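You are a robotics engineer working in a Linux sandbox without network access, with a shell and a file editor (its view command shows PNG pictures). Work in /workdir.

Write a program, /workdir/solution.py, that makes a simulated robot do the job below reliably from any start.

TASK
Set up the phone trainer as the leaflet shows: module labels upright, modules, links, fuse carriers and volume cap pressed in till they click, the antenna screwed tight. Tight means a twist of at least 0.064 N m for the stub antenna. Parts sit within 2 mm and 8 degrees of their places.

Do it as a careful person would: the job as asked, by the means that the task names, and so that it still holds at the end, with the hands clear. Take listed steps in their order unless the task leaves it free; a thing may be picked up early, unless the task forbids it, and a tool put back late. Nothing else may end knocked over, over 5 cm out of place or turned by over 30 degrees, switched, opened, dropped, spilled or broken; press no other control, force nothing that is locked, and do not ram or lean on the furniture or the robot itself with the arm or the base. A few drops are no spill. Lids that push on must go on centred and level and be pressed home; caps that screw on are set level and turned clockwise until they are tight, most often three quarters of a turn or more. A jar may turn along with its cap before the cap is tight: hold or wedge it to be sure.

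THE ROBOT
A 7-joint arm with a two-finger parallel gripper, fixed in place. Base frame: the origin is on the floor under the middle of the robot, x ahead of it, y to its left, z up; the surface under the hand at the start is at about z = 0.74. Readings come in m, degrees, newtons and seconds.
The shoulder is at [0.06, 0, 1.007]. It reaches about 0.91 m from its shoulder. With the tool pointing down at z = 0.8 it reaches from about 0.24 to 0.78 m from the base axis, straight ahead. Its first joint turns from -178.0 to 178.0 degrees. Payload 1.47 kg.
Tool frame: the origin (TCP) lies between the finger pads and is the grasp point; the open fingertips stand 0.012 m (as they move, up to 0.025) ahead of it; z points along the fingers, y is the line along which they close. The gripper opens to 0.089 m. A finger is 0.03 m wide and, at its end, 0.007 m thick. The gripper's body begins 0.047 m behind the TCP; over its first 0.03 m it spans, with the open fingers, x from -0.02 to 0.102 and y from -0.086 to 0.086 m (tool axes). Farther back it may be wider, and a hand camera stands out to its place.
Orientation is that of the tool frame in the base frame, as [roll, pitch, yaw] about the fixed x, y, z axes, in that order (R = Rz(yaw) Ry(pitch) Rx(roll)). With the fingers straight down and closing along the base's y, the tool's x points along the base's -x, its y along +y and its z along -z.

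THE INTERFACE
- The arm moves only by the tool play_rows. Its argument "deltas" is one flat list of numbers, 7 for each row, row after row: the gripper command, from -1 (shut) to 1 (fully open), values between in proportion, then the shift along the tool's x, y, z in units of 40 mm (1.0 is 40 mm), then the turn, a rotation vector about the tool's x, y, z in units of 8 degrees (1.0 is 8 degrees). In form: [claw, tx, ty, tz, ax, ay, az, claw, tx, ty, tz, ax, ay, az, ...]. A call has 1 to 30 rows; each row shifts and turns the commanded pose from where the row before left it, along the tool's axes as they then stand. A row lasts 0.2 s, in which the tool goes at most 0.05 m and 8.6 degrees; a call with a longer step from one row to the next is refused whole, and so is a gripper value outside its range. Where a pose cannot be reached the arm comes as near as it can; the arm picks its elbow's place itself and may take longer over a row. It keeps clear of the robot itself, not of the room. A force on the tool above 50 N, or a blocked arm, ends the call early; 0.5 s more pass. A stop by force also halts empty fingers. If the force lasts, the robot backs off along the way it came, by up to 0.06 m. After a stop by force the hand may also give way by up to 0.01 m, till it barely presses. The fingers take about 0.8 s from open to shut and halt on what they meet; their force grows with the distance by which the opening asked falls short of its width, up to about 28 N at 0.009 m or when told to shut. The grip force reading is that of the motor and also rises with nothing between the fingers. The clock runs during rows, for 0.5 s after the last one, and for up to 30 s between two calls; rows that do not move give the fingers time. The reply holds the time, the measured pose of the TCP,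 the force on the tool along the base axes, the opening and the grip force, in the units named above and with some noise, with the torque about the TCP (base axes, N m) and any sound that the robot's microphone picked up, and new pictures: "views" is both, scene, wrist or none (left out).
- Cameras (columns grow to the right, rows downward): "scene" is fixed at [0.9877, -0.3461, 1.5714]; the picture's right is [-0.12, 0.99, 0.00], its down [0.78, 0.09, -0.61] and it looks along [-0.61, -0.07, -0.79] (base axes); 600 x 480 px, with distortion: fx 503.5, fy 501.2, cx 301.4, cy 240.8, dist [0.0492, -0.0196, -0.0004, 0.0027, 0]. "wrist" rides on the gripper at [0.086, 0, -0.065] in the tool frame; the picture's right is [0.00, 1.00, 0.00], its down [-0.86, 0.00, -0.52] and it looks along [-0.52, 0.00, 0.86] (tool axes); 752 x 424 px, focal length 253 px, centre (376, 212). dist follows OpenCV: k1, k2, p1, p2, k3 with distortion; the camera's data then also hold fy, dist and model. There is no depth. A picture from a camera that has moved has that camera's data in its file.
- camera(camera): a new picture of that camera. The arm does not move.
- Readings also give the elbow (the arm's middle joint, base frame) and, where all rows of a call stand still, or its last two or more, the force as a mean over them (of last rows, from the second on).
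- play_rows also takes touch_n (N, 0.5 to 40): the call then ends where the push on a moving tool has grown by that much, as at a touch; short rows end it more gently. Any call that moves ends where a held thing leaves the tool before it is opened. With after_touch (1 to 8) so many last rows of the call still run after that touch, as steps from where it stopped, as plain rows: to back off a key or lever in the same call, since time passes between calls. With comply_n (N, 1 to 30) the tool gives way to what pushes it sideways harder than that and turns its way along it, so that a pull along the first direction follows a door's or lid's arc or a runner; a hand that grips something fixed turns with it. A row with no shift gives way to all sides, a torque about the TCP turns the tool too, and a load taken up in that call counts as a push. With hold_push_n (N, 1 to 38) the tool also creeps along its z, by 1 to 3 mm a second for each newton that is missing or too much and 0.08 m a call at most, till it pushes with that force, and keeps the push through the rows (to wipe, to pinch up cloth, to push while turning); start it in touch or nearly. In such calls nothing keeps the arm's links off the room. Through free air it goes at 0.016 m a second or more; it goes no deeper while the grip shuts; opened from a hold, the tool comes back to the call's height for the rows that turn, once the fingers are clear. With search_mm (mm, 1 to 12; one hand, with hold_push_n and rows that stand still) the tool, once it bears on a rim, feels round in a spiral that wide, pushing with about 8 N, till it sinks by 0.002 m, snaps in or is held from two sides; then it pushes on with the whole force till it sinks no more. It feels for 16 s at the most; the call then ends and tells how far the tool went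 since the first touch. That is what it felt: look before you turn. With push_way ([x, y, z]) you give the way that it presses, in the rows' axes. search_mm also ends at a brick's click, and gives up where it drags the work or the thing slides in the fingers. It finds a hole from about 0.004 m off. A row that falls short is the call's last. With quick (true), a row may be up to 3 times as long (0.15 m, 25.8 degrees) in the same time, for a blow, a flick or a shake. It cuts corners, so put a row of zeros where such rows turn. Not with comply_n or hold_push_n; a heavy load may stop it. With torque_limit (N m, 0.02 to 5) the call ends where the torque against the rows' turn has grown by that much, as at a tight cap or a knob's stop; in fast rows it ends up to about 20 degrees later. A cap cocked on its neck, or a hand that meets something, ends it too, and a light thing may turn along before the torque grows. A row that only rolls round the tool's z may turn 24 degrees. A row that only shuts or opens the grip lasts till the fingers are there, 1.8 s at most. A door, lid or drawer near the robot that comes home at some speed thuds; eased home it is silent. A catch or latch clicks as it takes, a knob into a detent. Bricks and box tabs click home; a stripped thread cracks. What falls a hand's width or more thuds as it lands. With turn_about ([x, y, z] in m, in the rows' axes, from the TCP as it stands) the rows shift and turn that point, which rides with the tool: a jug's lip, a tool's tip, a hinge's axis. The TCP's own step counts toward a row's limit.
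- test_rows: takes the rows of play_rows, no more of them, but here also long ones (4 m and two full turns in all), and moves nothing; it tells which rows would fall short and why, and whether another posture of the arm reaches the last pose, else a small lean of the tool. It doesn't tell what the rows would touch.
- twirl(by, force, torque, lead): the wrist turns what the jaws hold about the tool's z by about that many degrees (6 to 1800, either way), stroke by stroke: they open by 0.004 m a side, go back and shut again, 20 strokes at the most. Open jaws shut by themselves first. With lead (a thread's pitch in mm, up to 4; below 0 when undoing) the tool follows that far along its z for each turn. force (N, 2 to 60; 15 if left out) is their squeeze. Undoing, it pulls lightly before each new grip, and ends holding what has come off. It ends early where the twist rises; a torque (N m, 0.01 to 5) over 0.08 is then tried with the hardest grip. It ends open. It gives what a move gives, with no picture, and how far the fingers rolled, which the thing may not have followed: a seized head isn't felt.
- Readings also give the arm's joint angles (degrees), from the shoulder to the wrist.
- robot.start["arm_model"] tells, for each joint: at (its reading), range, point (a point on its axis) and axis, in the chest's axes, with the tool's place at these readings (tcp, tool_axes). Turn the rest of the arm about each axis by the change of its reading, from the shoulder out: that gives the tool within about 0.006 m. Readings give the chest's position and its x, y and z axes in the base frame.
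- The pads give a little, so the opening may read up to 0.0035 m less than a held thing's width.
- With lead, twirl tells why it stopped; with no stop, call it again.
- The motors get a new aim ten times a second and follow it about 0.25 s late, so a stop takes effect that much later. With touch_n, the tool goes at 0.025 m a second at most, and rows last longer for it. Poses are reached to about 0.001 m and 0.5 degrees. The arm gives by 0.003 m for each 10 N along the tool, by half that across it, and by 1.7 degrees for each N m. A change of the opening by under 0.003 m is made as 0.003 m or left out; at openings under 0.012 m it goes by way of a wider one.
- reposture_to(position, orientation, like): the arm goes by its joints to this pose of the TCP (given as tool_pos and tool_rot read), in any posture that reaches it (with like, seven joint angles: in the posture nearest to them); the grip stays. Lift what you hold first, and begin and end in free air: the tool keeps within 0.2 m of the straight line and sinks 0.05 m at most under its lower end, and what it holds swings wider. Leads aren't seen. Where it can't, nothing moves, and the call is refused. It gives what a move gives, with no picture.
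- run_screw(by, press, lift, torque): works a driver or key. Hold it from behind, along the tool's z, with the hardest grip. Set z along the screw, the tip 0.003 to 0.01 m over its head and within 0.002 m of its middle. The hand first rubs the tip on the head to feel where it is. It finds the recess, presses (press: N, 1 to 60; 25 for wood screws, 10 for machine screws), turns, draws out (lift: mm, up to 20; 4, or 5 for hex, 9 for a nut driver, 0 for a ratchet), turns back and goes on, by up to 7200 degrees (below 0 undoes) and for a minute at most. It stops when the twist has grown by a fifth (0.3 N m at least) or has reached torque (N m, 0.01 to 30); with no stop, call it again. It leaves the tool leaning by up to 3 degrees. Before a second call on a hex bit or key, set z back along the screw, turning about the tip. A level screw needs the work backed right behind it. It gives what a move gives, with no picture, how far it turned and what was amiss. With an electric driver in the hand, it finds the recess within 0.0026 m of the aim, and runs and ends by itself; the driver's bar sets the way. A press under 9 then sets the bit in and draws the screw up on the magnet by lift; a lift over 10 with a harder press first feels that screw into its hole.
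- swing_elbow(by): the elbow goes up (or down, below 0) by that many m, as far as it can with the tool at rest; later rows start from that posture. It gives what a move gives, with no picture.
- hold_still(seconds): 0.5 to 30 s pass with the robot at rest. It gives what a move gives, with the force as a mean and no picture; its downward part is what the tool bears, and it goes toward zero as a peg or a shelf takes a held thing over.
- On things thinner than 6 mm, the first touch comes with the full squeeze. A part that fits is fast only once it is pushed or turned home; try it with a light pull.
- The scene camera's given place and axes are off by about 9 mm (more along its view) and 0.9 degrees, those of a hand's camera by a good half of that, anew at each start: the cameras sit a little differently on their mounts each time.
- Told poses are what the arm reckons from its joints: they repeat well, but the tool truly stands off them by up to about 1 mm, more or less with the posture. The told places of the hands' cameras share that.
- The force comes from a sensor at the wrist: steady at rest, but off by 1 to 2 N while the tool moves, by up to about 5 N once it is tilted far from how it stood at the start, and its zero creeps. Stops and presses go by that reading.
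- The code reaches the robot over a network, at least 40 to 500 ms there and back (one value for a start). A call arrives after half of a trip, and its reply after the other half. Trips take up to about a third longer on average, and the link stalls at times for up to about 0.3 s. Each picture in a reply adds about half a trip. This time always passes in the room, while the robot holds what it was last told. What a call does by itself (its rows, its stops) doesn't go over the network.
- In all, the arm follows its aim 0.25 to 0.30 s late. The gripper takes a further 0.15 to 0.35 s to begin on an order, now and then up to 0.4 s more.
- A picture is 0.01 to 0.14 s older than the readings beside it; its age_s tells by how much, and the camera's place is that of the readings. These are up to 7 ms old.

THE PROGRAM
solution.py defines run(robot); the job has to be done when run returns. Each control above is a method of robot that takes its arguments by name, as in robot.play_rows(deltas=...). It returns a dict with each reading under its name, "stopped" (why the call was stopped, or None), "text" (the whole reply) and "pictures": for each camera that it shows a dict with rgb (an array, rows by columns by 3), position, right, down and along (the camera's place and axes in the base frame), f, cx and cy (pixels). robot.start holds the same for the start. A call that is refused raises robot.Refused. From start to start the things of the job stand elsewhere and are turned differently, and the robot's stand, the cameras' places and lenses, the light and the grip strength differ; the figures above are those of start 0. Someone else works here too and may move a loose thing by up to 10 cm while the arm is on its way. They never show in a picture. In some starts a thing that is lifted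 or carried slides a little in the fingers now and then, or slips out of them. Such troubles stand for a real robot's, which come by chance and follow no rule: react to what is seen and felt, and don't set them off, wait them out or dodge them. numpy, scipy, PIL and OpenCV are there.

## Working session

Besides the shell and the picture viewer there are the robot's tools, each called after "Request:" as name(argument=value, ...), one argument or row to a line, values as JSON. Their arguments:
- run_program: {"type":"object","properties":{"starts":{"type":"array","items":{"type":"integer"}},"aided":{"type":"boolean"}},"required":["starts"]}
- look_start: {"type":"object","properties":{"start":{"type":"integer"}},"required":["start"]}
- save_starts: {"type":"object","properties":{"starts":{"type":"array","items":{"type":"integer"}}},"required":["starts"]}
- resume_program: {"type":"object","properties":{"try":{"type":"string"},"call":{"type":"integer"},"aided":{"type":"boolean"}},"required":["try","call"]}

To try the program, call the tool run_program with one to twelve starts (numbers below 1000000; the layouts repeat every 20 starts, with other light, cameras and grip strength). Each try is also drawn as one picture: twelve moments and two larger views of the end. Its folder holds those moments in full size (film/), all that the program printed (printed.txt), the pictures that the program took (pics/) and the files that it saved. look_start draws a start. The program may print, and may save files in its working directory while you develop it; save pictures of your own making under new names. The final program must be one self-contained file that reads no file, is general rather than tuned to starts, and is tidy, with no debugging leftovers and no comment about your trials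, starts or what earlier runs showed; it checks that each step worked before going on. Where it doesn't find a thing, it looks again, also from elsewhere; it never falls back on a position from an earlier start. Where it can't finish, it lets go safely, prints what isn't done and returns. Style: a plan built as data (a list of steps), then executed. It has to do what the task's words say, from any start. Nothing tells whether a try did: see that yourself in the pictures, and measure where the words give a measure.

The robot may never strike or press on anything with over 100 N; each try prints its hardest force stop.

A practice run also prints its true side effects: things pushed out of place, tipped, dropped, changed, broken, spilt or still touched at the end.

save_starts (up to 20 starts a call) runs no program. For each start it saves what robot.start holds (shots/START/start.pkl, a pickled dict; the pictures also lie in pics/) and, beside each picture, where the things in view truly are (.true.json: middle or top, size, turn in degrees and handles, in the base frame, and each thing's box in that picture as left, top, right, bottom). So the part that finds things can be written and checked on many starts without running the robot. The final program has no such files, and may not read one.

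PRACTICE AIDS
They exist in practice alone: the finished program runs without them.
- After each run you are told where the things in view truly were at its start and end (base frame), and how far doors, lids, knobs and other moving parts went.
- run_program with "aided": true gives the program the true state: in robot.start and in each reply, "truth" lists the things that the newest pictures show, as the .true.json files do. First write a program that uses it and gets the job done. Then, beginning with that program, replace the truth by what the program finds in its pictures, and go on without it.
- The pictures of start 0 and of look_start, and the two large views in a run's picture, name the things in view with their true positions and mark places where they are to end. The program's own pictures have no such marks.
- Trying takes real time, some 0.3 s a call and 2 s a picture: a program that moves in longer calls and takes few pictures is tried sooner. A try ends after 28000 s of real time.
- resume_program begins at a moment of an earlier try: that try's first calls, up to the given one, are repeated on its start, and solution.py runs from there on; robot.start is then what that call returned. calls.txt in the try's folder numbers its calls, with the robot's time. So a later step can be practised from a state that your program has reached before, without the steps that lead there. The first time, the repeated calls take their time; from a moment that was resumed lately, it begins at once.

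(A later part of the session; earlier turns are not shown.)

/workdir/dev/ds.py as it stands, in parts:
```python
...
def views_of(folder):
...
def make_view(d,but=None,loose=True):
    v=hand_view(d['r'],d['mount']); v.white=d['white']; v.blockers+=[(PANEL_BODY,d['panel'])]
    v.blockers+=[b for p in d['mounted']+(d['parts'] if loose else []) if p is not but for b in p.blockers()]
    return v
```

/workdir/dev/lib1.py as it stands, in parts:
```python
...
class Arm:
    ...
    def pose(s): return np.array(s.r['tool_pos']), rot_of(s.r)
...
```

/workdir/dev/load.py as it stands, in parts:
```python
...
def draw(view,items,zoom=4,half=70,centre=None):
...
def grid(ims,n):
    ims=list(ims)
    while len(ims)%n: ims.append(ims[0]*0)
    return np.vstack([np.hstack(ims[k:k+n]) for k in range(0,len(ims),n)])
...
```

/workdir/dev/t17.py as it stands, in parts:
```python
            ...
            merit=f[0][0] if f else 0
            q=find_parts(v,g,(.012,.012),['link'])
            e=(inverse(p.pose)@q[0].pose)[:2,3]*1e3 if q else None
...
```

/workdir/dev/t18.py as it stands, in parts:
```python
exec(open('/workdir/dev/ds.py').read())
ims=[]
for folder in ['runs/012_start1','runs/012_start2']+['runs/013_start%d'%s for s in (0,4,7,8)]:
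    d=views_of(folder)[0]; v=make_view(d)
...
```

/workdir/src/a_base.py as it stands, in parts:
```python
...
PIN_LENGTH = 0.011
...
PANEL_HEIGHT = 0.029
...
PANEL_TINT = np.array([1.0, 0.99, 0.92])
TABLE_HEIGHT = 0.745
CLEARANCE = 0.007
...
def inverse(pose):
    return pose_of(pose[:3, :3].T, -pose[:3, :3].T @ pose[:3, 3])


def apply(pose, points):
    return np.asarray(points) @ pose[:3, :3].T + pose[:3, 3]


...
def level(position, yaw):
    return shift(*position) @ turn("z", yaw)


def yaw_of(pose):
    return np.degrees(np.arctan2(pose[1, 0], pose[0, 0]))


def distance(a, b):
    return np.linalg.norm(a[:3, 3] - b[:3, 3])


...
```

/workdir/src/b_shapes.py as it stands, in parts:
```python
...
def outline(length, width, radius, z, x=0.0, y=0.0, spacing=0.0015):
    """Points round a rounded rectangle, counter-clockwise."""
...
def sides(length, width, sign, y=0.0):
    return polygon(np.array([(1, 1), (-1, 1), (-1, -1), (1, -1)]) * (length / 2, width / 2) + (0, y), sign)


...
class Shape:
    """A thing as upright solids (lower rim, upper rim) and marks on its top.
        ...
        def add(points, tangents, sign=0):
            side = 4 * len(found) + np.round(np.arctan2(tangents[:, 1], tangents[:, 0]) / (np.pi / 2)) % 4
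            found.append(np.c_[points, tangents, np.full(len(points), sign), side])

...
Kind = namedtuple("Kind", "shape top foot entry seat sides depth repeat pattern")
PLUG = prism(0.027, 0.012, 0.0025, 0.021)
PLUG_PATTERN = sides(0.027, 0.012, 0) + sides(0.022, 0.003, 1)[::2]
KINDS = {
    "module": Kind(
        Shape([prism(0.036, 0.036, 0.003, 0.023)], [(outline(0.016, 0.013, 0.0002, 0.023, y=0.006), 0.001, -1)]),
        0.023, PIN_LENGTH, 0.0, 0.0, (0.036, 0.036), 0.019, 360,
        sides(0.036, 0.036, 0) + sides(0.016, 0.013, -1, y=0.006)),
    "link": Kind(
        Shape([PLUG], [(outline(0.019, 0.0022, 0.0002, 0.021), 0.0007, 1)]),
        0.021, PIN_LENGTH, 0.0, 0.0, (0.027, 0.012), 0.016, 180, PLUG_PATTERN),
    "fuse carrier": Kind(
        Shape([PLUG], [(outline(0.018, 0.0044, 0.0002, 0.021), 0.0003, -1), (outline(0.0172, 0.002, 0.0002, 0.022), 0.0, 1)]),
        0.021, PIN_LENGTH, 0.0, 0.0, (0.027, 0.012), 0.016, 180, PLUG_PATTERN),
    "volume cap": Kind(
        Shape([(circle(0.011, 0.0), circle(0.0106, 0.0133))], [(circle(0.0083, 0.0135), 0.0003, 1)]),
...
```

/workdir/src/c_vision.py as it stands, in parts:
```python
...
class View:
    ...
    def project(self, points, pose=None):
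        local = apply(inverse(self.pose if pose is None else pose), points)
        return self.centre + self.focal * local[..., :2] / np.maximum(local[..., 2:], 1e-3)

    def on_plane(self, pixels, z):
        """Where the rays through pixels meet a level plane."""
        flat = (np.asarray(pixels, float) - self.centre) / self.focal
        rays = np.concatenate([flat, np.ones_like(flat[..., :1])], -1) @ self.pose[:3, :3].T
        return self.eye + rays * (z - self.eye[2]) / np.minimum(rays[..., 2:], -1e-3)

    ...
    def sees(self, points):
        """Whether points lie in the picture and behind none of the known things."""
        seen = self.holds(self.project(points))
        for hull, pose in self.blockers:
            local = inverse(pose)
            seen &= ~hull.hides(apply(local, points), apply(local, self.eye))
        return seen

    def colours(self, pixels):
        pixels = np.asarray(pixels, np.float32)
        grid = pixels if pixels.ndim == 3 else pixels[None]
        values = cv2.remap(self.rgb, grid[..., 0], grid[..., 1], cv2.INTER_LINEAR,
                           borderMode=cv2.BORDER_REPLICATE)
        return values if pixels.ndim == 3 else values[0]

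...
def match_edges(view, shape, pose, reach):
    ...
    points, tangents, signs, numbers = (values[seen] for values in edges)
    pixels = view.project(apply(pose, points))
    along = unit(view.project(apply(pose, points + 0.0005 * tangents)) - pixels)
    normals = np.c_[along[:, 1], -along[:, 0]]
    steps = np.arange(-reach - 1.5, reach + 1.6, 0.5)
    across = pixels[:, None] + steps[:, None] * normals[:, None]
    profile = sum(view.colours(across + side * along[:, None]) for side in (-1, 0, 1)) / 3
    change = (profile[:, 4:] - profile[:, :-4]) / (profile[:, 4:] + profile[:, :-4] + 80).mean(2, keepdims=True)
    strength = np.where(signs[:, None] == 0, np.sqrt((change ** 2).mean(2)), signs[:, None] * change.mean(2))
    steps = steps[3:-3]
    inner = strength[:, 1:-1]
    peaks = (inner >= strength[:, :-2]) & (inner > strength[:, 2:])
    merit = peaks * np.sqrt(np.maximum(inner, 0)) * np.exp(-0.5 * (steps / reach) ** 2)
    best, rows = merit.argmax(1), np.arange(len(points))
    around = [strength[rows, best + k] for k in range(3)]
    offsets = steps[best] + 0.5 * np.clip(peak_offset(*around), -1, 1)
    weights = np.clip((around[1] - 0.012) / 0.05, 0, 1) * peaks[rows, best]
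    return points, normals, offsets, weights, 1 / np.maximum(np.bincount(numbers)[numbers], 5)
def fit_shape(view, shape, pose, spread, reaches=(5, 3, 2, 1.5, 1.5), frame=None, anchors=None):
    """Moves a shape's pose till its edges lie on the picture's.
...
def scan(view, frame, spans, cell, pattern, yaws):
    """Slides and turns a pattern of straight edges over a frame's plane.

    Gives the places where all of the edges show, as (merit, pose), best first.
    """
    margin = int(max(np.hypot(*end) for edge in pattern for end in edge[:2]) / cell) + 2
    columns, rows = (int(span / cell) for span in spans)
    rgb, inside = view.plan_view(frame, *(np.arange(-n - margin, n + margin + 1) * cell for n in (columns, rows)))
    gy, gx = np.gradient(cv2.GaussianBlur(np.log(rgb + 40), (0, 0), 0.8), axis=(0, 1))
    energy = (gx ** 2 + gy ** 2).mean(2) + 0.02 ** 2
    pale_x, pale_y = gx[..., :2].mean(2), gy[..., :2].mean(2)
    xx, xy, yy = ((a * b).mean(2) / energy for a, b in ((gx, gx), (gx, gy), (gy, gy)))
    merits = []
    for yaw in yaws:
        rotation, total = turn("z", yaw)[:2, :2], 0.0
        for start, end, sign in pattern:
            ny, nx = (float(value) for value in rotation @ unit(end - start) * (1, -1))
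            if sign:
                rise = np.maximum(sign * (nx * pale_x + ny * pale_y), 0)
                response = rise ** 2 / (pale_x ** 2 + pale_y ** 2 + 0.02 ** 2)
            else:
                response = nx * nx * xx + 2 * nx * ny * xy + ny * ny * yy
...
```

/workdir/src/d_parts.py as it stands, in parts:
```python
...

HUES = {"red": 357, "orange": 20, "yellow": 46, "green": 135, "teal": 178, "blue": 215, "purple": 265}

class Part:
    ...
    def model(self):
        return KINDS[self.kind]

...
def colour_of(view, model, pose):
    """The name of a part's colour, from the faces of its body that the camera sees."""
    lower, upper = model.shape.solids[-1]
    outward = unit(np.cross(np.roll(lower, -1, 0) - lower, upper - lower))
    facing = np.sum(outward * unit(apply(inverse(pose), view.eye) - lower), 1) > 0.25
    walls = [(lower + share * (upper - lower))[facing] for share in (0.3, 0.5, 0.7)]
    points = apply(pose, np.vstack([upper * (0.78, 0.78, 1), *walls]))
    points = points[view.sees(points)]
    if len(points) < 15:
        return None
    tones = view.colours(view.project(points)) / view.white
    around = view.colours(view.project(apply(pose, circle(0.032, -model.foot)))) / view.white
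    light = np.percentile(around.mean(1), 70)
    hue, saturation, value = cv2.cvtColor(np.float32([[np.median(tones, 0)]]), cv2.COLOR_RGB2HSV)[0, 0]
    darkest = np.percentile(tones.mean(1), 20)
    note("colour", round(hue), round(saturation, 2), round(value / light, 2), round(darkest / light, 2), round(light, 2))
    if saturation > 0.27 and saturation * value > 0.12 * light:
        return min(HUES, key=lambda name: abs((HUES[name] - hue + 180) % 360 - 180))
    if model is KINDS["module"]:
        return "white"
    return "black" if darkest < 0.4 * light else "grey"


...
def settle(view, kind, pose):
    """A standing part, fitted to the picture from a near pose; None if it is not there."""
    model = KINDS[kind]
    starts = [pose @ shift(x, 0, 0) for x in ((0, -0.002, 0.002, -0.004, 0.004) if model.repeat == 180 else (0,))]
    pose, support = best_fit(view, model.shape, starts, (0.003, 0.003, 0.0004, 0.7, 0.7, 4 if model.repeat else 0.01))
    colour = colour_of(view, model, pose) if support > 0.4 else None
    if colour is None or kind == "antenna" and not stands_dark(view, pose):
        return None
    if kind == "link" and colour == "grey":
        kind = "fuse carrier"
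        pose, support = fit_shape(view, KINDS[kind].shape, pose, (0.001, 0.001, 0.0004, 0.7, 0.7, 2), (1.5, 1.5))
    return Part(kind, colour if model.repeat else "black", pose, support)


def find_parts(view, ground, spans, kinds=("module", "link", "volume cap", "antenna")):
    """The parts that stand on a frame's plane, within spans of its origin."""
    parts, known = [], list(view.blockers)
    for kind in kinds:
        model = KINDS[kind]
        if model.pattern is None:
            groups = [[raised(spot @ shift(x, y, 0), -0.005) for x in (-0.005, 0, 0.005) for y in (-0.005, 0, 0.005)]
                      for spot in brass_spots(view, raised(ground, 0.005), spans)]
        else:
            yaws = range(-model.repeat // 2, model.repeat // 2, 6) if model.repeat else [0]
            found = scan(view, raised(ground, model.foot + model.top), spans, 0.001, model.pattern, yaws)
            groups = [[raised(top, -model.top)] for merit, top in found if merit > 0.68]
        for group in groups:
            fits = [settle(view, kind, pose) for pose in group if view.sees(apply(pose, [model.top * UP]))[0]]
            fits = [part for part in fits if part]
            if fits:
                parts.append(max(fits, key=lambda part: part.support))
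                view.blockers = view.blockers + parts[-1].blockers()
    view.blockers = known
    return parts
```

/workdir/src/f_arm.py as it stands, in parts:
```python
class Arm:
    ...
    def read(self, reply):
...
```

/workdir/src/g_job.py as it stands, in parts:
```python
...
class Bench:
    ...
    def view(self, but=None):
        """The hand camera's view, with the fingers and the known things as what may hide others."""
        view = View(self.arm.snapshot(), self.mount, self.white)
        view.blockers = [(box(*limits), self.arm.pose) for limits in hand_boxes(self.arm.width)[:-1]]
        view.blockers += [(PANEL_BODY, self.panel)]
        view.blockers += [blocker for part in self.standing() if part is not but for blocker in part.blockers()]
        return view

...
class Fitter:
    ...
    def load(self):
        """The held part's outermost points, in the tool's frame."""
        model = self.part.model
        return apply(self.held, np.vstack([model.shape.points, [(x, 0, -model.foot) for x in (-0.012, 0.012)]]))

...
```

View /workdir/dev/a.png

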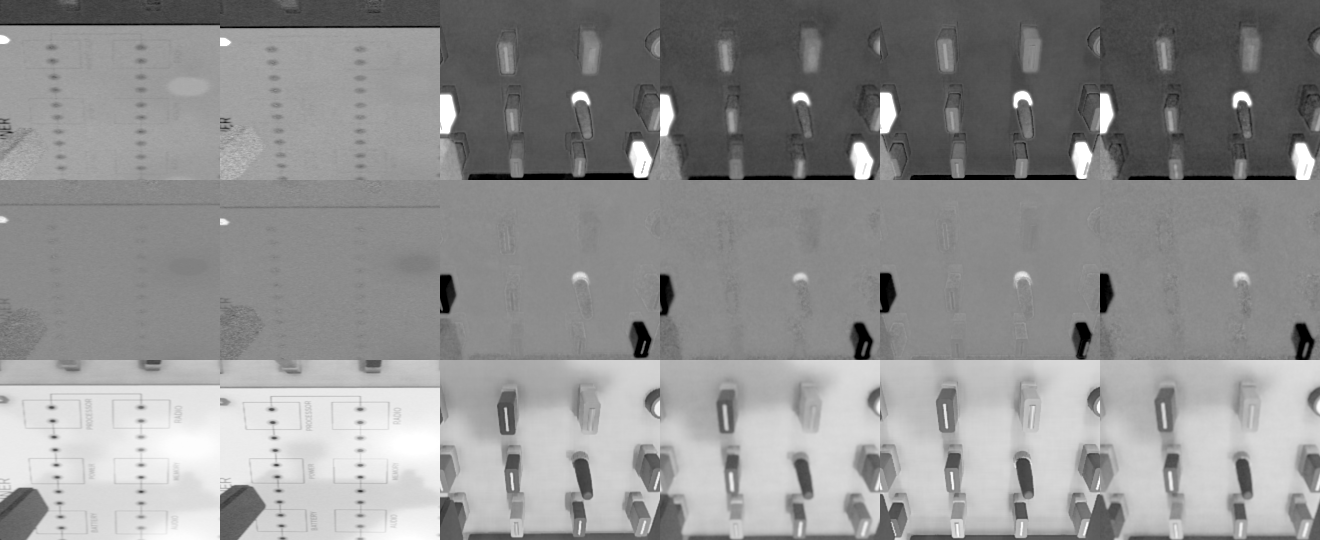

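```bash
cd /workdir; cp -r src /tmp/src_013; python - <<'E'
import re
p='src/c_vision.py'; s=open(p).read()
s=s.replace("""    strength = np.where(signs[:, None] == 0, np.sqrt((change ** 2).mean(2)), signs[:, None] * change.mean(2))
""","""    tint = np.minimum(TINT_GAIN * change.std(2), 0.08)
    strength = np.where(signs[:, None] == 0, np.sqrt((change ** 2).mean(2) + tint ** 2), signs[:, None] * change.mean(2))
""")
s=s.replace("""    energy = (gx ** 2 + gy ** 2).mean(2) + 0.02 ** 2
    pale_x, pale_y = gx[..., :2].mean(2), gy[..., :2].mean(2)
""","""    pale_x, pale_y = gx[..., :2].mean(2), gy[..., :2].mean(2)
    gx, gy = (slope + (TINT_GAIN - 1) * (slope - slope.mean(2, keepdims=True)) for slope in (gx, gy))
    energy = (gx ** 2 + gy ** 2).mean(2) + 0.02 ** 2
""")
open(p,'w').write(s)
p='src/a_base.py'; s=open(p).read()
s=s.replace("TABLE_HEIGHT = 0.745","TINT_GAIN = 4\nTABLE_HEIGHT = 0.745")
open(p,'w').write(s)
E
python dev/t17.py
```

```text
012_start1 26 merit [0.79 0.88 0.91] found 0.81 sup [0.58 0.67 0.77] err [0.68 1.47] wrongcol 2
012_start2 25 merit [0.78 0.84 0.89] found 0.8 sup [0.6  0.69 0.81] err [1.09 1.67] wrongcol 3
013_start0 22 merit [0.65 0.72 0.81] found 0.55 sup [0.68 0.77 0.87] err [0.9 1.3] wrongcol 1
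013_start4 27 merit [0.67 0.77 0.85] found 0.56 sup [0.52 0.66 0.8 ] err [0.95 1.21] wrongcol 1
013_start6 1 merit [0.79 0.79 0.79] found 1.0 sup [0.79 0.79 0.79] err [1.21 1.21] wrongcol 0
013_start7 15 merit [0.77 0.81 0.89] found 0.73 sup [0.69 0.76 0.87] err [1.37 1.86] wrongcol 2
013_start8 1 merit [0.76 0.76 0.76] found 1.0 sup [0.75 0.75 0.75] err [0.86 0.86] wrongcol 0
```

```bash
cd /workdir; cat > dev/t19.py <<'E'
exec(open('/workdir/dev/ds.py').read())
ims=[]
for folder in ['runs/012_start1','runs/012_start2','runs/013_start0','runs/013_start4']:
    c=[]
    for d in views_of(folder):
        for p in d['parts']:
            if p.kind!='fuse carrier': continue
            v=make_view(d,but=p); top=apply(p.pose,p.model.shape.solids[0][1])
            if v.sees(top).mean()<.9: continue
            c.append((np.linalg.norm(v.eye-p.pose[:3,3]),v,p,d))
    c.sort(key=lambda x:x[0])
    for k in (0,2,5,9):
        _,v,p,d=c[k]; pose,s=fit_shape(v,p.model.shape,p.pose,(.002,.002,.0004,.7,.7,3),(3,2,1.5))
        im=draw(v,[(p.model.shape,pose)],5,34); cv2.putText(im,'%d %.2f %s'%(d['n'],s,((inverse(p.pose)@pose)[:2,3]*1e3).round(1)),(5,15),0,.5,(0,0,255),1); ims.append(im)
cv2.imwrite('dev/a.png',grid(ims,4))
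E
python dev/t19.py
```

```text
(no output)
```

View /workdir/dev/a.png

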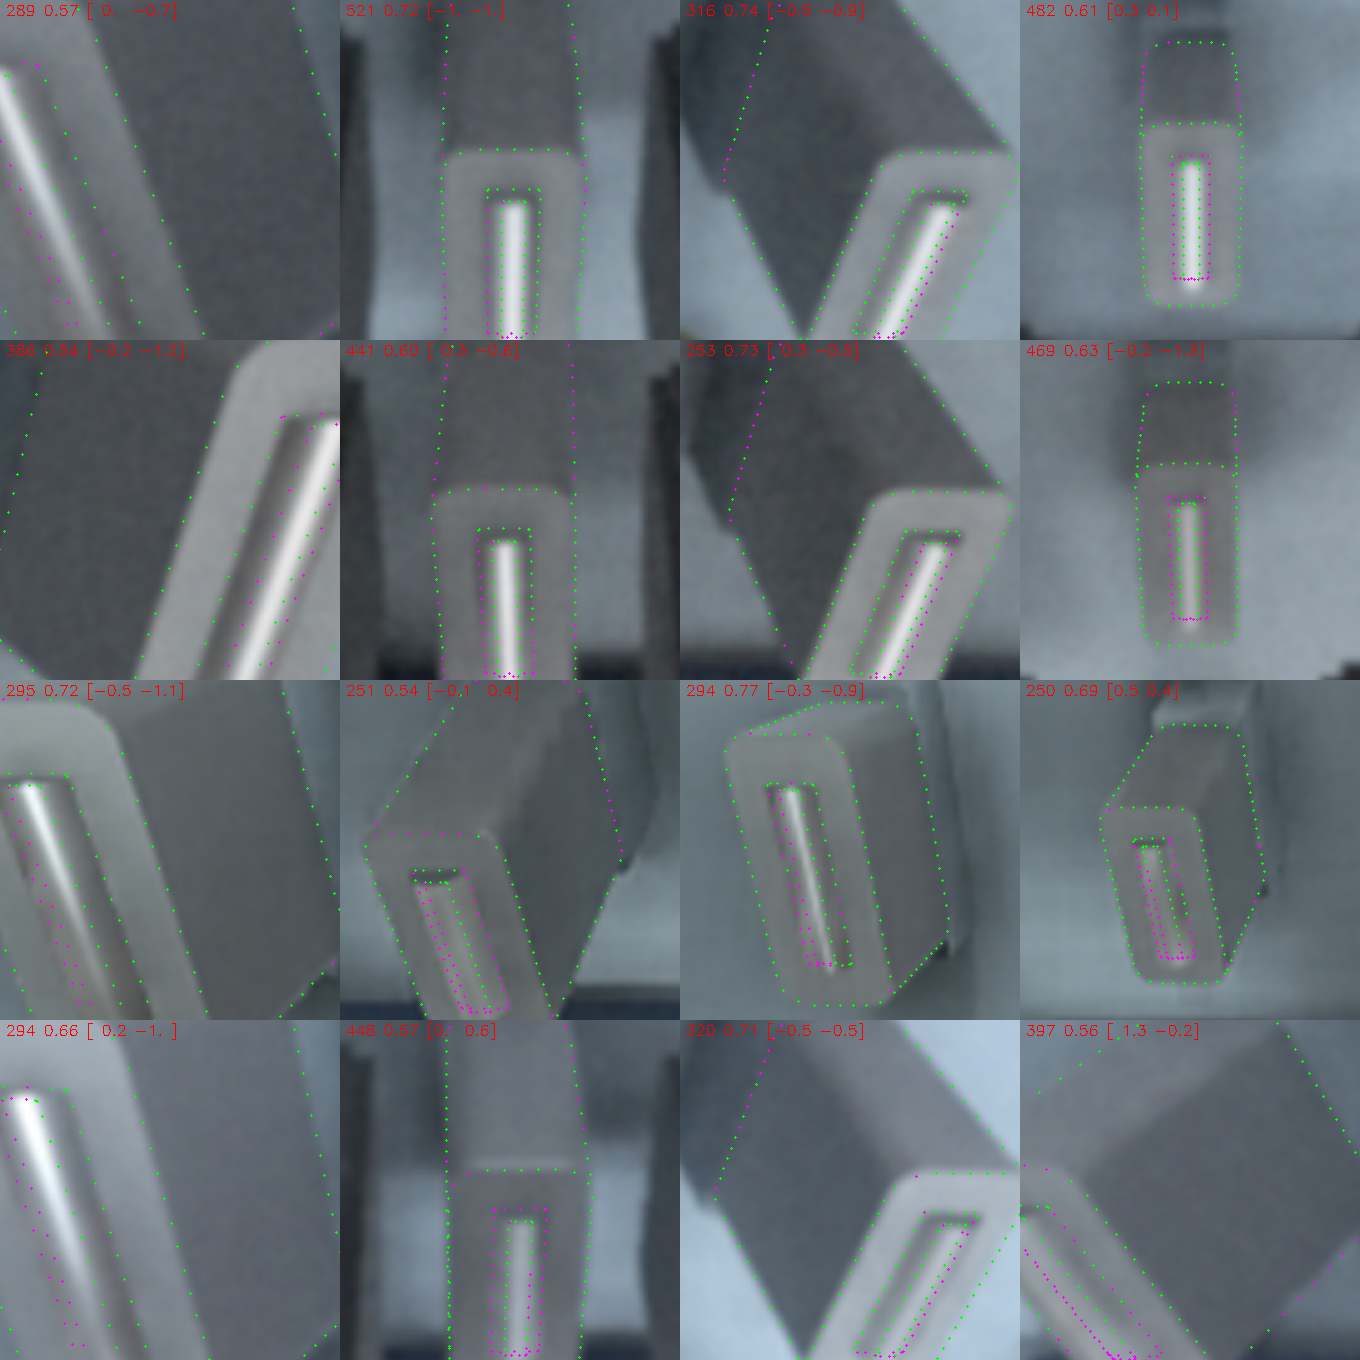

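```bash
cd /workdir; python - <<'E'
import re,glob
for f in sorted(glob.glob('runs/01[0-3]*/printed.txt')):
    out=[];n=0;step=''
    for l in open(f):
        if '=====' in l: step=' '.join(re.findall(r"'([^']*)'",l)[:2][::-1]); n+=1
        if '. held' in l:
            v=[float(x) for x in re.findall(r'-?\d+\.?\d*',l)]
            if abs(v[2])>1.3: out.append((n,step,v[2]))
    print(f[5:15],n,out)
E
grep -h -i "heard" runs/01*/printed.txt | sed 's/.*heard/heard/' | cut -c1-60 | sort | uniq -c | sort -rn | head; head -5 runs/013_start0/calls.txt; python -c "
import json;d=json.load(open([f for f in __import__('glob').glob('shots/0/pics/*scene.true.json')][0]));print(type(d)); print(json.dumps(d)[:1500])"
```

```text
010_start3 14 []
011_start3 0 []
012_start0 1 []
012_start1 20 [(3, 'red module', -3.13), (3, 'red module', -2.8)]
012_start2 20 [(3, 'red module', -1.35)]
012_start4 1 []
013_start0 17 [(13, 'black link', -1.53), (15, 'red link', -2.84)]
013_start4 18 [(4, 'blue module', -3.64), (8, 'white module', -1.9), (17, 'grey fuse carrier', -3.34)]
013_start5 0 []
013_start6 3 []
013_start7 12 [(5, 'teal module', -3.69), (8, 'white module', -3.83)]
013_start8 3 []
     65 heard: snap
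     15 heard: snap stops so far: 1, the hardest at 50 N
     12 heard: snap stops so far: 2, the hardest at 50 N
      2 heard: snap stops so far: 1, the hardest at 50 N stopped in 
      2 heard: snap stopped in row 3: the force on the tool passed i
      2 heard: snap stopped in row 2: the force on the tool passed i
      1 heard: snap stops so far: 2, the hardest at 50 N stopped in 
1 4.7 s reposture_to
2 5.5 s play_rows
3 6.8 s reposture_to
4 7.6 s play_rows
5 9.6 s reposture_to
<class 'dict'>
{"time_s": 0.0, "things": [{"name": "phone trainer panel", "centre": [0.423, -0.492, 0.764], "size": [0.336, 0.232, 0.041], "yaw": 46.0, "tilt": 0, "foot_top_z": [0.744, 0.785], "box": [170, 186, 366, 361]}, {"name": "orange charger module", "centre": [0.226, -0.68, 0.762], "size": [0.036, 0.036, 0.035], "yaw": 46.0, "tilt": 0, "foot_top_z": [0.745, 0.78], "box": [185, 171, 207, 195]}, {"name": "green battery module", "centre": [0.079, -0.716, 0.762], "size": [0.036, 0.036, 0.035], "yaw": 46.0, "tilt": 0, "foot_top_z": [0.745, 0.78], "box": [185, 128, 206, 149]}, {"name": "red power module", "centre": [0.239, -0.781, 0.762], "size": [0.036, 0.036, 0.035], "yaw": 46.0, "tilt": 0, "foot_top_z": [0.745, 0.78], "box": [138, 172, 162, 195]}, {"name": "blue processor module", "centre": [0.168, -0.624, 0.762], "size": [0.036, 0.036, 0.035], "yaw": 46.0, "tilt": 0, "foot_top_z": [0.745, 0.78], "box": [214, 156, 237, 178]}, {"name": "teal display module", "centre": [0.181, -0.726, 0.762], "size": [0.036, 0.036, 0.035], "yaw": 46.0, "tilt": 0, "foot_top_z": [0.745, 0.78], "box": [169, 156, 193, 179]}, {"name": "yellow audio module", "centre": [0.283, -0.736, 0.762], "size": [0.036, 0.036, 0.035], "yaw": 46.0, "tilt": 0, "foot_top_z": [0.745, 0.78], "box": [152, 188, 177, 211]}, {"name":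 "purple memory module", "centre": [0.124, -0.67, 0.762], "size": [0.036, 0.036, 0.035], "yaw": 46.0, "tilt": 0, "foot_top_z": [0.745, 0.78], "box": [200, 142, 221, 164]}, {"name": "white radio module", 
```

```bash
cd /workdir; python - <<'E'
p='src/b_shapes.py'; s=open(p).read()
s=s.replace("""PLUG_PATTERN = sides(0.027, 0.012, 0) + sides(0.022, 0.003, 1)[::2]
""","")
s=s.replace("""        0.021, PIN_LENGTH, 0.0, 0.0, (0.027, 0.012), 0.016, 180, PLUG_PATTERN),
    "fuse carrier": Kind(
        Shape([PLUG], [(outline(0.018, 0.0044, 0.0002, 0.021), 0.0003, -1), (outline(0.0172, 0.002, 0.0002, 0.022), 0.0, 1)]),
        0.021, PIN_LENGTH, 0.0, 0.0, (0.027, 0.012), 0.016, 180, PLUG_PATTERN),
""","""        0.021, PIN_LENGTH, 0.0, 0.0, (0.027, 0.012), 0.016, 180, sides(0.027, 0.012, 0) + sides(0.022, 0.003, 1)[::2]),
    "fuse carrier": Kind(
        Shape([PLUG]), 0.021, PIN_LENGTH, 0.0, 0.0, (0.027, 0.012), 0.016, 180, sides(0.027, 0.012, 0)),
""")
open(p,'w').write(s)
p='src/d_parts.py'; s=open(p).read()
s=s.replace("""    if kind == "link" and colour == "grey":
        kind = "fuse carrier"
        pose, support""","""    if model.repeat == 180 and (kind == "link") == (colour == "grey"):
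        kind = "fuse carrier" if colour == "grey" else "link"
        pose, support""")
s=s.replace('''kinds=("module", "link", "volume cap", "antenna")''','kinds=KINDS')
s=s.replace('"green": 135, "teal": 178, "blue": 215, "purple": 265','"green": 148, "teal": 182, "blue": 217, "purple": 260')
open(p,'w').write(s)
E
sed -i "s/\['link'\])/['link','fuse carrier'])/" dev/t17.py; python dev/t17.py
cat > dev/t20.py <<'E'
# whole-view surveys: misses and phantoms
exec(open('/workdir/dev/ds.py').read())
feat=[]
def note(*a):
    if a[0]=='colour': feat.append(a[1:])
_settle=settle
def settle(v,k,p):
    r=_settle(v,k,p)
    if r: r.feat=feat[-1]
    return r
allr=[]
for folder in sys.argv[1:]:
    seen=set()
    for d in views_of(folder):
        key=tuple(np.round(d['r']['tool_pos'],2))+(len(d['parts']),)
        if key in seen or d['tag']=='around': continue
        seen.add(key)
        v=make_view(d,loose=False); mid=v.on_plane(v.centre,d['panel'][2,3])
        t=time.time(); found=find_parts(v,level((*mid[:2],d['panel'][2,3]-PANEL_HEIGHT),yaw_of(d['panel'])),(.22,.2))
        for p in found:
            near=min(d['parts'],key=lambda q:distance(q.pose,p.pose)); e=distance(near.pose,p.pose)*1e3
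            ok=e<3 and (near.kind,near.colour)==(p.kind,p.colour)
            allr.append((folder[5:],d['n'],d['tag'],p.kind,p.colour,round(p.support,2),ok,round(e,1),near.kind+near.colour,((inverse(d['panel'])@p.pose)[:2,3]*1e3).round(),round(np.linalg.norm(v.eye-p.pose[:3,3]),2),p.feat))
pickle.dump(allr,open('/tmp/allr_%d.pkl'%os.getpid(),'wb'))
E
rm -f /tmp/allr_*; (python dev/t20.py runs/012_start1 runs/013_start0 runs/013_start7 runs/013_start6 & python dev/t20.py runs/012_start2 runs/013_start4 runs/013_start8; wait)
cat > dev/t21.py <<'E'
import pickle,glob,numpy as np
A=[r for f in glob.glob('/tmp/allr_*') for r in pickle.load(open(f,'rb'))]
for k in sorted({(r[3],r[4]) for r in A}):
    g=[r for r in A if (r[3],r[4])==k and r[6]]
    if g: print(k,len(g),'sup',np.percentile([r[5] for r in g],[0,5,50]).round(2),'feat',np.percentile([r[-1] for r in g],[2,98],axis=0).round(2).T.tolist())
bad=[r for r in A if not r[6] and r[5]>.55]; print(len(bad),'bad of',len(A))
for r in sorted(bad,key=lambda r:-r[5])[:40]: print(*r[:6],*r[7:11],np.round(np.array(r[11],float),2))
E
python dev/t21.py
```

```text
012_start1 26 merit [0.83 0.91 0.96] found 0.81 sup [0.73 0.83 0.88] err [0.67 1.42] wrongcol 2
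012_start2 25 merit [0.83 0.88 0.95] found 0.8 sup [0.74 0.86 0.9 ] err [1.14 1.58] wrongcol 3
013_start0 22 merit [0.82 0.86 0.91] found 0.82 sup [0.8  0.91 0.96] err [0.8  1.16] wrongcol 3
013_start4 27 merit [0.82 0.87 0.93] found 0.81 sup [0.74 0.82 0.92] err [0.84 1.28] wrongcol 3
013_start6 1 merit [0.82 0.82 0.82] found 1.0 sup [0.91 0.91 0.91] err [1.19 1.19] wrongcol 0
013_start7 15 merit [0.83 0.91 0.97] found 0.67 sup [0.86 0.93 0.96] err [1.21 1.56] wrongcol 2
013_start8 1 merit [0.77 0.77 0.77] found 1.0 sup [0.92 0.92 0.92] err [0.81 0.81] wrongcol 0
('antenna', 'black') 40 sup [0.59 0.61 0.74] feat [[148.0, 217.22], [0.02, 0.26], [0.17, 0.35], [0.12, 0.29], [0.47, 0.82]]
('fuse carrier', 'grey') 150 sup [0.69 0.75 0.88] feat [[91.68, 213.04], [0.01, 0.11], [0.53, 1.28], [0.41, 1.02], [0.4, 0.81]]
('link', 'black') 217 sup [0.72 0.77 0.89] feat [[71.2, 208.68], [0.02, 0.2], [0.21, 0.64], [0.17, 0.33], [0.44, 0.78]]
('link', 'red') 152 sup [0.71 0.81 0.93] feat [[0.0, 360.0], [0.34, 0.66], [0.51, 1.4], [0.26, 0.68], [0.41, 0.79]]
('module', 'blue') 26 sup [0.83 0.84 0.91] feat [[211.5, 224.5], [0.42, 0.61], [0.65, 1.12], [0.31, 0.73], [0.34, 0.63]]
('module', 'green') 19 sup [0.75 0.82 0.89] feat [[138.36, 153.64], [0.38, 0.56], [0.5, 0.9], [0.27, 0.55], [0.47, 0.63]]
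('module', 'orange') 12 sup [0.83 0.84 0.9 ] feat [[18.22, 20.0], [0.46, 0.69], [0.79, 1.67], [0.44, 1.14], [0.52, 0.65]]
('module', 'purple') 27 sup [0.81 0.83 0.93] feat [[249.04, 264.48], [0.34, 0.46], [0.57, 1.01], [0.36, 0.73], [0.38, 0.67]]
('module', 'red') 19 sup [0.81 0.82 0.94] feat [[0.0, 360.0], [0.57, 0.7], [1.1, 1.24], [0.34, 0.55], [0.54, 0.71]]
('module', 'teal') 35 sup [0.83 0.87 0.94] feat [[175.0, 183.0], [0.38, 0.66], [0.57, 1.11], [0.35, 0.88], [0.4, 0.69]]
('module', 'white') 41 sup [0.75 0.76 0.86] feat [[48.6, 116.0], [0.01, 0.06], [0.91, 1.53], [0.53, 1.45], [0.57, 0.74]]
('module', 'yellow') 31 sup [0.75 0.79 0.93] feat [[44.0, 46.0], [0.58, 0.78], [1.3, 1.52], [0.51, 1.02], [0.58, 0.75]]
('volume cap', 'black') 36 sup [0.53 0.82 0.92] feat [[49.0, 205.3], [0.01, 0.22], [0.24, 1.01], [0.15, 0.59], [0.61, 0.85]]
404 bad of 1923
013_start0 250 sight fuse carrier grey 1.0 63.9 fuse carriergrey [152.  48.] 0.22 [5.70e+01 2.00e-02 1.54e+00 1.37e+00 3.60e-01]
013_start0 250 sight fuse carrier grey 1.0 64.0 fuse carriergrey [152.  48.] 0.22 [6.80e+01 3.00e-02 1.55e+00 1.39e+00 3.50e-01]
013_start0 74 sight module red 0.98 63.2 moduleteal [-273.   10.] 0.18 [0.   0.46 0.66 0.42 0.56]
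012_start1 14 survey fuse carrier grey 0.97 0.9 linkblack [277.  53.] 0.26 [2.04e+02 6.00e-02 4.70e-01 4.50e-01 6.30e-01]
012_start1 488 survey fuse carrier grey 0.97 433.5 antennablack [-156.  -19.] 0.18 [6.60e+01 6.00e-02 1.06e+00 8.00e-01 5.80e-01]
013_start7 89 sight module red 0.97 64.2 moduleteal [-272.   10.] 0.17 [358.     0.52   0.74   0.45   0.63]
012_start1 14 survey fuse carrier grey 0.96 0.9 linkblack [277.  53.] 0.26 [2.03e+02 6.00e-02 4.70e-01 4.50e-01 6.30e-01]
013_start0 340 sight fuse carrier grey 0.96 0.4 linkblack [216. 115.] 0.26 [1.56e+02 3.00e-02 4.80e-01 4.70e-01 5.80e-01]
012_start2 14 survey fuse carrier grey 0.94 1.2 linkblack [277.  53.] 0.26 [1.75e+02 3.00e-02 4.60e-01 4.50e-01 6.50e-01]
013_start4 319 sight fuse carrier grey 0.94 75.2 fuse carriergrey [156.   8.] 0.31 [55.    0.07  3.96  3.07  0.23]
012_start2 14 survey fuse carrier grey 0.93 1.2 linkblack [277.  53.] 0.26 [1.76e+02 3.00e-02 4.60e-01 4.50e-01 6.50e-01]
012_start2 14 survey fuse carrier grey 0.91 1.3 linkblack [216.  -9.] 0.27 [1.8e+02 3.0e-02 5.9e-01 5.5e-01 6.2e-01]
012_start2 14 survey fuse carrier grey 0.91 1.4 linkblack [217.  -9.] 0.27 [1.97e+02 3.00e-02 5.80e-01 5.50e-01 6.20e-01]
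012_start2 309 sight fuse carrier grey 0.91 1.3 linkblack [277.  53.] 0.21 [2.11e+02 3.00e-02 5.80e-01 5.30e-01 6.30e-01]
013_start4 250 sight fuse carrier grey 0.91 71.3 linkblack [145.  -6.] 0.22 [53.    0.07  1.08  0.95  0.58]
013_start6 12 survey fuse carrier grey 0.9 1.4 linkblack [216.  -9.] 0.27 [1.14e+02 2.00e-02 6.80e-01 6.60e-01 6.50e-01]
012_start1 14 survey fuse carrier grey 0.88 1.3 linkblack [217.  -9.] 0.27 [1.92e+02 5.00e-02 5.50e-01 5.20e-01 6.20e-01]
012_start2 402 sight fuse carrier grey 0.88 57.3 volume capblack [281. -71.] 0.15 [1.94e+02 1.30e-01 9.50e-01 6.80e-01 7.50e-01]
012_start2 520 sight fuse carrier grey 0.88 125.4 antennablack [154.  12.] 0.26 [55.    0.07  2.41  1.85  0.29]
013_start4 250 sight fuse carrier grey 0.88 63.5 fuse carriergrey [153.  46.] 0.22 [6.60e+01 4.00e-02 1.74e+00 1.51e+00 3.90e-01]
013_start4 494 survey fuse carrier grey 0.88 314.4 antennablack [-19.  98.] 0.36 [1.07e+02 2.00e-02 9.50e-01 8.70e-01 8.40e-01]
012_start1 14 survey fuse carrier grey 0.87 1.2 linkblack [217.  -9.] 0.27 [1.91e+02 5.00e-02 5.50e-01 5.20e-01 6.10e-01]
013_start4 494 survey fuse carrier grey 0.87 326.5 antennablack [-32.  98.] 0.35 [7.5e+01 3.0e-02 9.7e-01 8.5e-01 8.6e-01]
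013_start0 250 sight fuse carrier grey 0.86 71.7 linkblack [144.  -5.] 0.22 [58.    0.09  0.88  0.8   0.51]
013_start7 280 sight fuse carrier grey 0.86 1.4 linkblack [337.  53.] 0.15 [52.    0.    0.45  0.42  0.78]
012_start2 336 sight fuse carrier grey 0.86 30.0 linkred [247. 115.] 0.23 [1.96e+02 1.10e-01 1.14e+00 9.70e-01 6.10e-01]
012_start2 419 sight fuse carrier grey 0.86 38.6 linkred [238. 115.] 0.2 [1.93e+02 1.30e-01 1.03e+00 7.60e-01 6.80e-01]
013_start4 557 survey fuse carrier grey 0.86 326.3 antennablack [-31.  99.] 0.35 [8.3e+01 3.0e-02 9.8e-01 8.7e-01 8.1e-01]
012_start1 454 sight fuse carrier grey 0.85 32.4 linkred [245. 116.] 0.19 [1.98e+02 1.30e-01 1.03e+00 8.20e-01 6.30e-01]
013_start7 280 sight fuse carrier grey 0.85 1.4 linkblack [337.  53.] 0.15 [47.    0.    0.45  0.42  0.78]
013_start4 447 sight fuse carrier grey 0.85 63.8 antennablack [281.  55.] 0.15 [1.97e+02 1.20e-01 9.70e-01 5.60e-01 7.90e-01]
013_start4 557 survey fuse carrier grey 0.85 314.2 antennablack [-18.  99.] 0.36 [1.1e+02 2.0e-02 9.6e-01 8.7e-01 7.9e-01]
013_start0 429 sight fuse carrier grey 0.84 72.5 fuse carriergrey [154.  15.] 0.28 [57.    0.08  1.44  1.37  0.5 ]
012_start2 440 sight fuse carrier grey 0.84 63.7 fuse carriergrey [152.  49.] 0.21 [52.    0.06  1.24  0.88  0.52]
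012_start1 482 sight fuse carrier grey 0.83 64.2 fuse carriergrey [152.  59.] 0.21 [6.60e+01 5.00e-02 1.04e+00 7.30e-01 5.40e-01]
013_start0 267 sight fuse carrier grey 0.83 1.2 linkblack [336.  53.] 0.15 [7.4e+01 3.0e-02 5.3e-01 4.7e-01 6.3e-01]
012_start2 342 survey fuse carrier grey 0.83 400.5 linkblack [-184.    8.] 0.23 [1.86e+02 1.50e-01 5.05e+00 4.53e+00 1.50e-01]
013_start4 417 sight fuse carrier grey 0.83 63.8 linkred [341. 117.] 0.15 [1.95e+02 1.20e-01 9.30e-01 4.70e-01 8.10e-01]
012_start2 440 sight fuse carrier grey 0.82 62.1 antennablack [281.  53.] 0.15 [1.92e+02 1.10e-01 9.50e-01 5.90e-01 7.00e-01]
013_start4 250 sight fuse carrier grey 0.82 64.4 fuse carriergrey [152.  46.] 0.22 [7.30e+01 5.00e-02 1.72e+00 1.51e+00 4.00e-01]
```

```bash
cd /workdir; python - <<'E'
p='src/d_parts.py'; s=open(p).read()
s=s.replace("""    note("colour", round(hue), round(saturation, 2), round(value / light, 2), round(darkest / light, 2), round(light, 2))
""","""    ratio = np.log(np.median(tones, 0) + 0.05) - np.log(np.median(around, 0) + 0.05)
    wall = view.colours(view.project(apply(pose, np.vstack(walls)))) / view.white if facing.any() else np.zeros((0, 3))
    note("colour", round(hue), round(saturation, 2), round(value / light, 2), round(darkest / light, 2), round(light, 2), ratio[0] - ratio[2], len(wall), np.median(wall) / light if len(wall) else -1)
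""")
open(p,'w').write(s)
E
rm -f /tmp/allr_*; (python dev/t20.py runs/012_start1 runs/013_start0 runs/013_start7 runs/013_start6 & python dev/t20.py runs/012_start2 runs/013_start4 runs/013_start8; wait)
cat > dev/t21.py <<'E'
import pickle,glob,numpy as np
np.set_printoptions(suppress=True,precision=2,linewidth=170)
A=[r for f in glob.glob('/tmp/allr_*') for r in pickle.load(open(f,'rb'))]
A=[r for r in A if not(abs(r[9][0])<185 and abs(r[9][1])<130) and r[9][1]<160 and r[10]<.33]
for k in sorted({(r[3],r[4]) for r in A}):
    g=[r for r in A if (r[3],r[4])==k and r[6]]
    if g and k[0] in('link','fuse carrier'): print(k,len(g),'sup',np.percentile([r[5] for r in g],[0,5,50]).round(2),'feat',np.percentile([r[-1] for r in g],[0,3,97,100],axis=0).round(2).T.tolist())
bad=[r for r in A if not r[6] and r[5]>.62 and not (r[3]=='module' and r[4]=='red')]; print(len(bad),'bad of',len(A))
for r in sorted(bad,key=lambda r:(r[7]<3,-r[5]))[:70]: print(r[0][4:],*r[1:3],r[3][:4],r[4],r[5],r[7],r[8][:9] if r[7]<9 else '',*r[9:11],np.round(np.array(r[11],float),2)[1:])
E
python dev/t21.py
```

```text
('fuse carrier', 'grey') 150 sup [0.69 0.75 0.88] feat [[73.0, 94.0, 212.0, 220.0], [0.01, 0.01, 0.1, 0.13], [0.52, 0.53, 1.27, 1.33], [0.4, 0.41, 1.01, 1.3], [0.36, 0.41, 0.81, 0.86], [0.01, 0.03, 0.13, 0.15], [0.0, 0.0, 69.0, 69.0], [-1.0, -1.0, 0.66, 0.8]]
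('link', 'black') 217 sup [0.72 0.77 0.89] feat [[33.0, 101.88, 208.0, 223.0], [0.01, 0.02, 0.19, 0.22], [0.18, 0.21, 0.57, 0.74], [0.15, 0.18, 0.32, 0.39], [0.41, 0.44, 0.77, 0.81], [-0.31, -0.06, 0.14, 0.18], [0.0, 21.0, 69.0, 69.0], [-1.0, 0.17, 0.39, 0.42]]
('link', 'red') 152 sup [0.71 0.81 0.93] feat [[0.0, 0.0, 360.0, 360.0], [0.31, 0.35, 0.65, 0.68], [0.5, 0.51, 1.4, 1.44], [0.26, 0.26, 0.67, 0.69], [0.38, 0.44, 0.78, 0.79], [0.17, 0.42, 0.97, 0.99], [0.0, 0.0, 69.0, 72.0], [-1.0, -1.0, 0.43, 0.5]]
129 bad of 1558
start2 402 sight fuse grey 0.88 57.3  [281. -71.] 0.15 [ 0.13  0.95  0.68  0.75  0.01  0.   -1.  ]
start2 336 sight fuse grey 0.86 30.0  [247. 115.] 0.23 [ 0.11  1.14  0.97  0.61 -0.17 24.    0.93]
start2 419 sight fuse grey 0.86 38.6  [238. 115.] 0.2 [ 0.13  1.03  0.76  0.68  0.01 21.    0.61]
start1 454 sight fuse grey 0.85 32.4  [245. 116.] 0.19 [ 0.13  1.03  0.82  0.63 -0.01 21.    0.77]
start4 447 sight fuse grey 0.85 63.8  [281.  55.] 0.15 [ 0.12  0.97  0.56  0.79  0.01  0.   -1.  ]
start4 417 sight fuse grey 0.83 63.8  [341. 117.] 0.15 [ 0.12  0.93  0.47  0.81  0.01  0.   -1.  ]
start2 440 sight fuse grey 0.82 62.1  [281.  53.] 0.15 [ 0.11  0.95  0.59  0.7   0.02  0.   -1.  ]
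start1 433 sight fuse grey 0.81 57.4  [281. -69.] 0.15 [ 0.13  0.99  0.67  0.64  0.02  0.   -1.  ]
start7 339 sight fuse grey 0.81 38.8  [298.  54.] 0.2 [ 0.13  0.85  0.64  0.7  -0.01 21.    0.65]
start4 365 survey fuse grey 0.8 549.6  [-332.   18.] 0.26 [ 0.12  1.08  0.88  0.68  0.02  0.   -1.  ]
start4 482 survey fuse grey 0.8 609.7  [-332.   18.] 0.26 [ 0.12  1.1   0.82  0.7   0.02  0.   -1.  ]
start1 345 sight fuse grey 0.79 31.0  [246. 116.] 0.23 [ 0.1   1.16  1.01  0.61 -0.03 27.    0.9 ]
start0 465 survey fuse grey 0.79 62.5  [279.  53.] 0.27 [ 0.11  0.83  0.64  0.63  0.    0.   -1.  ]
start2 342 survey fuse grey 0.79 423.0  [-207.    4.] 0.25 [ 0.17  2.53  1.73  0.21 -0.35 54.    3.15]
start2 419 sight fuse grey 0.79 63.9  [341. 115.] 0.15 [ 0.12  0.93  0.53  0.76  0.    0.   -1.  ]
start0 370 survey fuse grey 0.78 550.2  [-333.   18.] 0.27 [ 0.1   1.12  0.66  0.65  0.    0.   -1.  ]
start0 461 survey fuse grey 0.78 549.5  [-332.   18.] 0.26 [ 0.1   1.12  0.63  0.62  0.    0.   -1.  ]
start2 139 sight fuse grey 0.78 66.6  [-338.  -61.] 0.17 [ 0.12  1.12  0.73  0.72  0.    0.   -1.  ]
start1 351 survey fuse grey 0.77 467.4  [-251.   11.] 0.29 [ 0.2   0.59  0.5   0.53 -0.21 57.    1.28]
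start1 488 survey fuse grey 0.76 494.0  [-214.  -62.] 0.22 [ 0.16  3.15  1.99  0.15 -0.26 51.    4.32]
start0 429 sight fuse grey 0.76 38.9  [238. 118.] 0.2 [ 0.08  0.87  0.54  0.66  0.03 21.    0.57]
start2 520 sight fuse grey 0.76 65.0  [341.  -8.] 0.15 [ 0.13  0.85  0.58  0.75 -0.01  0.   -1.  ]
start4 365 survey fuse grey 0.76 549.0  [-332.   92.] 0.27 [ 0.14  1.05  0.82  0.66  0.    0.   -1.  ]
start0 370 survey fuse grey 0.75 495.3  [-278.   18.] 0.27 [ 0.09  1.08  0.9   0.65  0.    0.   -1.  ]
start0 370 survey fuse grey 0.75 612.9  [-396.   18.] 0.28 [ 0.09  1.08  0.96  0.65  0.02  0.   -1.  ]
start0 397 sight fuse grey 0.75 56.6  [281. -69.] 0.15 [ 0.1   0.96  0.7   0.69  0.01  0.   -1.  ]
start4 396 sight fuse grey 0.75 57.2  [281. -69.] 0.15 [ 0.12  0.98  0.84  0.82  0.02  0.   -1.  ]
start1 351 survey fuse grey 0.74 478.0  [-262.   11.] 0.3 [ 0.19  0.62  0.45  0.64 -0.17 57.    1.03]
start7 135 sight fuse grey 0.74 66.1  [-337.  -61.] 0.17 [ 0.13  1.11  0.47  0.71  0.01  0.   -1.  ]
start7 339 sight fuse grey 0.74 20.5  [224.  72.] 0.25 [ 0.14  0.89  0.6   0.62 -0.01 54.    0.92]
start4 486 survey fuse grey 0.74 62.1  [279.  53.] 0.26 [ 0.12  0.97  0.86  0.8   0.    0.   -1.  ]
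start1 482 sight fuse grey 0.73 63.5  [281.  54.] 0.15 [ 0.12  0.93  0.6   0.68  0.02  0.   -1.  ]
start4 319 sight fuse grey 0.73 20.5  [232.  66.] 0.24 [ 0.14  0.93  0.67  0.67 -0.02 24.    0.61]
start4 486 survey fuse grey 0.73 53.7  [225.  -5.] 0.27 [0.11 1.   0.92 0.79 0.02 3.   0.64]
start4 486 survey fuse grey 0.73 82.1  [223.  53.] 0.27 [ 0.13  1.01  0.89  0.78  0.    0.   -1.  ]
start0 465 survey fuse grey 0.72 52.2  [226.  -5.] 0.27 [ 0.09  1.08  0.88  0.62  0.02  0.   -1.  ]
start7 339 sight fuse grey 0.72 3.0 fuse carr [213.  53.] 0.26 [ 0.03  0.88  0.49  0.59  0.12 27.    0.51]
start4 482 survey fuse grey 0.72 617.5  [-332.   92.] 0.27 [ 0.14  1.04  0.95  0.68  0.01  0.   -1.  ]
start4 494 survey fuse grey 0.72 548.2  [-268.  -63.] 0.25 [ 0.12  1.03  0.9   0.75  0.02  0.   -1.  ]
start4 496 survey fuse grey 0.72 626.5  [-341.   96.] 0.25 [ 0.12  1.04  0.9   0.71  0.02  0.   -1.  ]
start4 557 survey fuse grey 0.72 548.1  [-268.  -63.] 0.25 [ 0.12  1.04  0.9   0.72  0.02  0.   -1.  ]
start0 131 sight fuse grey 0.71 66.7  [-338.  -63.] 0.18 [ 0.11  1.09  0.52  0.63 -0.    0.   -1.  ]
start0 310 sight fuse grey 0.71 38.6  [298.  55.] 0.2 [ 0.12  0.93  0.57  0.62  0.   21.    0.43]
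start0 461 survey fuse grey 0.71 495.3  [-278.   18.] 0.27 [ 0.1   1.07  0.71  0.62  0.    0.   -1.  ]
start0 465 survey fuse grey 0.71 60.6  [333.  52.] 0.27 [ 0.11  0.98  0.88  0.64 -0.    0.   -1.  ]
start6 12 survey fuse grey 0.71 23.4  [239.  51.] 0.25 [ 0.1   0.54  0.46  0.65  0.03 24.    0.44]
start4 496 survey fuse grey 0.71 688.5  [-404.   95.] 0.24 [ 0.12  1.    0.91  0.71  0.01  0.   -1.  ]
start0 461 survey fuse grey 0.7 550.0  [-333.   92.] 0.27 [ 0.1   1.06  0.56  0.61  0.01  0.   -1.  ]
start7 312 sight fuse grey 0.7 42.2  [238. -19.] 0.2 [ 0.12  1.32  0.89  0.55 -0.06 24.    0.89]
start2 419 sight link red 0.7 4.2 linkred [273. 115.] 0.18 [ 0.47  0.77  0.5   0.7   0.68 21.    0.29]
start4 482 survey fuse grey 0.7 556.1  [-278.   18.] 0.26 [ 0.12  1.04  0.87  0.69  0.01  0.   -1.  ]
start4 496 survey fuse grey 0.7 683.7  [-406.   22.] 0.25 [ 0.12  1.02  0.89  0.72  0.01  0.   -1.  ]
start1 351 survey fuse grey 0.69 406.9  [-191.    4.] 0.24 [ 0.12  3.72  1.74  0.16 -0.31 27.    2.42]
start1 403 sight fuse grey 0.69 41.4  [238.   1.] 0.2 [ 0.14  1.    0.68  0.6  -0.04 24.    0.68]
start0 461 survey fuse grey 0.69 613.3  [-396.   19.] 0.28 [ 0.09  1.09  0.98  0.61  0.02 15.    1.1 ]
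start2 385 sight fuse grey 0.69 60.5  [341.  52.] 0.15 [ 0.12  0.9   0.72  0.64  0.    0.   -1.  ]
start2 520 sight fuse grey 0.69 64.3  [239.  42.] 0.2 [ 0.12  1.12  0.82  0.66  0.02 30.    0.73]
start4 365 survey fuse grey 0.69 550.7  [-333.    5.] 0.26 [ 0.13  1.09  0.77  0.68  0.01  0.   -1.  ]
start4 494 survey fuse grey 0.69 606.7  [-327.  -63.] 0.27 [ 0.12  1.02  0.92  0.73  0.02 21.    0.81]
start1 403 sight fuse grey 0.68 36.8  [314.  56.] 0.16 [ 0.14  0.56  0.45  0.59  0.02  0.   -1.  ]
start1 433 sight fuse grey 0.68 37.7  [254. -68.] 0.16 [ 0.15  0.65  0.5   0.6  -0.    0.   -1.  ]
start1 569 sight fuse grey 0.68 65.9  [238.  44.] 0.2 [ 0.13  1.16  1.    0.55  0.02 24.    0.65]
start0 12 survey fuse grey 0.68 22.8  [239.  52.] 0.26 [ 0.11  0.55  0.48  0.64  0.01 24.    0.53]
start0 370 survey fuse grey 0.68 494.5  [-278.   77.] 0.27 [ 0.1   1.05  1.    0.66 -0.    0.   -1.  ]
start7 280 sight fuse grey 0.68 29.9  [246.  53.] 0.19 [ 0.08  0.56  0.46  0.7   0.05 21.    0.49]
start4 486 survey fuse grey 0.68 60.9  [335.  53.] 0.26 [ 0.12  1.    0.85  0.8   0.01  0.   -1.  ]
start4 557 survey fuse grey 0.68 606.6  [-327.  -63.] 0.27 [ 0.13  1.04  0.94  0.7   0.01 21.    0.82]
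start0 370 survey fuse grey 0.67 551.3  [-333.    4.] 0.27 [ 0.09  1.08  1.01  0.65  0.02  0.   -1.  ]
start0 429 sight fuse grey 0.67 44.0  [238.  10.] 0.23 [ 0.1   1.05  0.92  0.69  0.   69.    0.66]
start0 461 survey fuse grey 0.67 550.6  [-332.    4.] 0.27 [ 0.1   1.08  0.99  0.62  0.01  0.   -1.  ]
```

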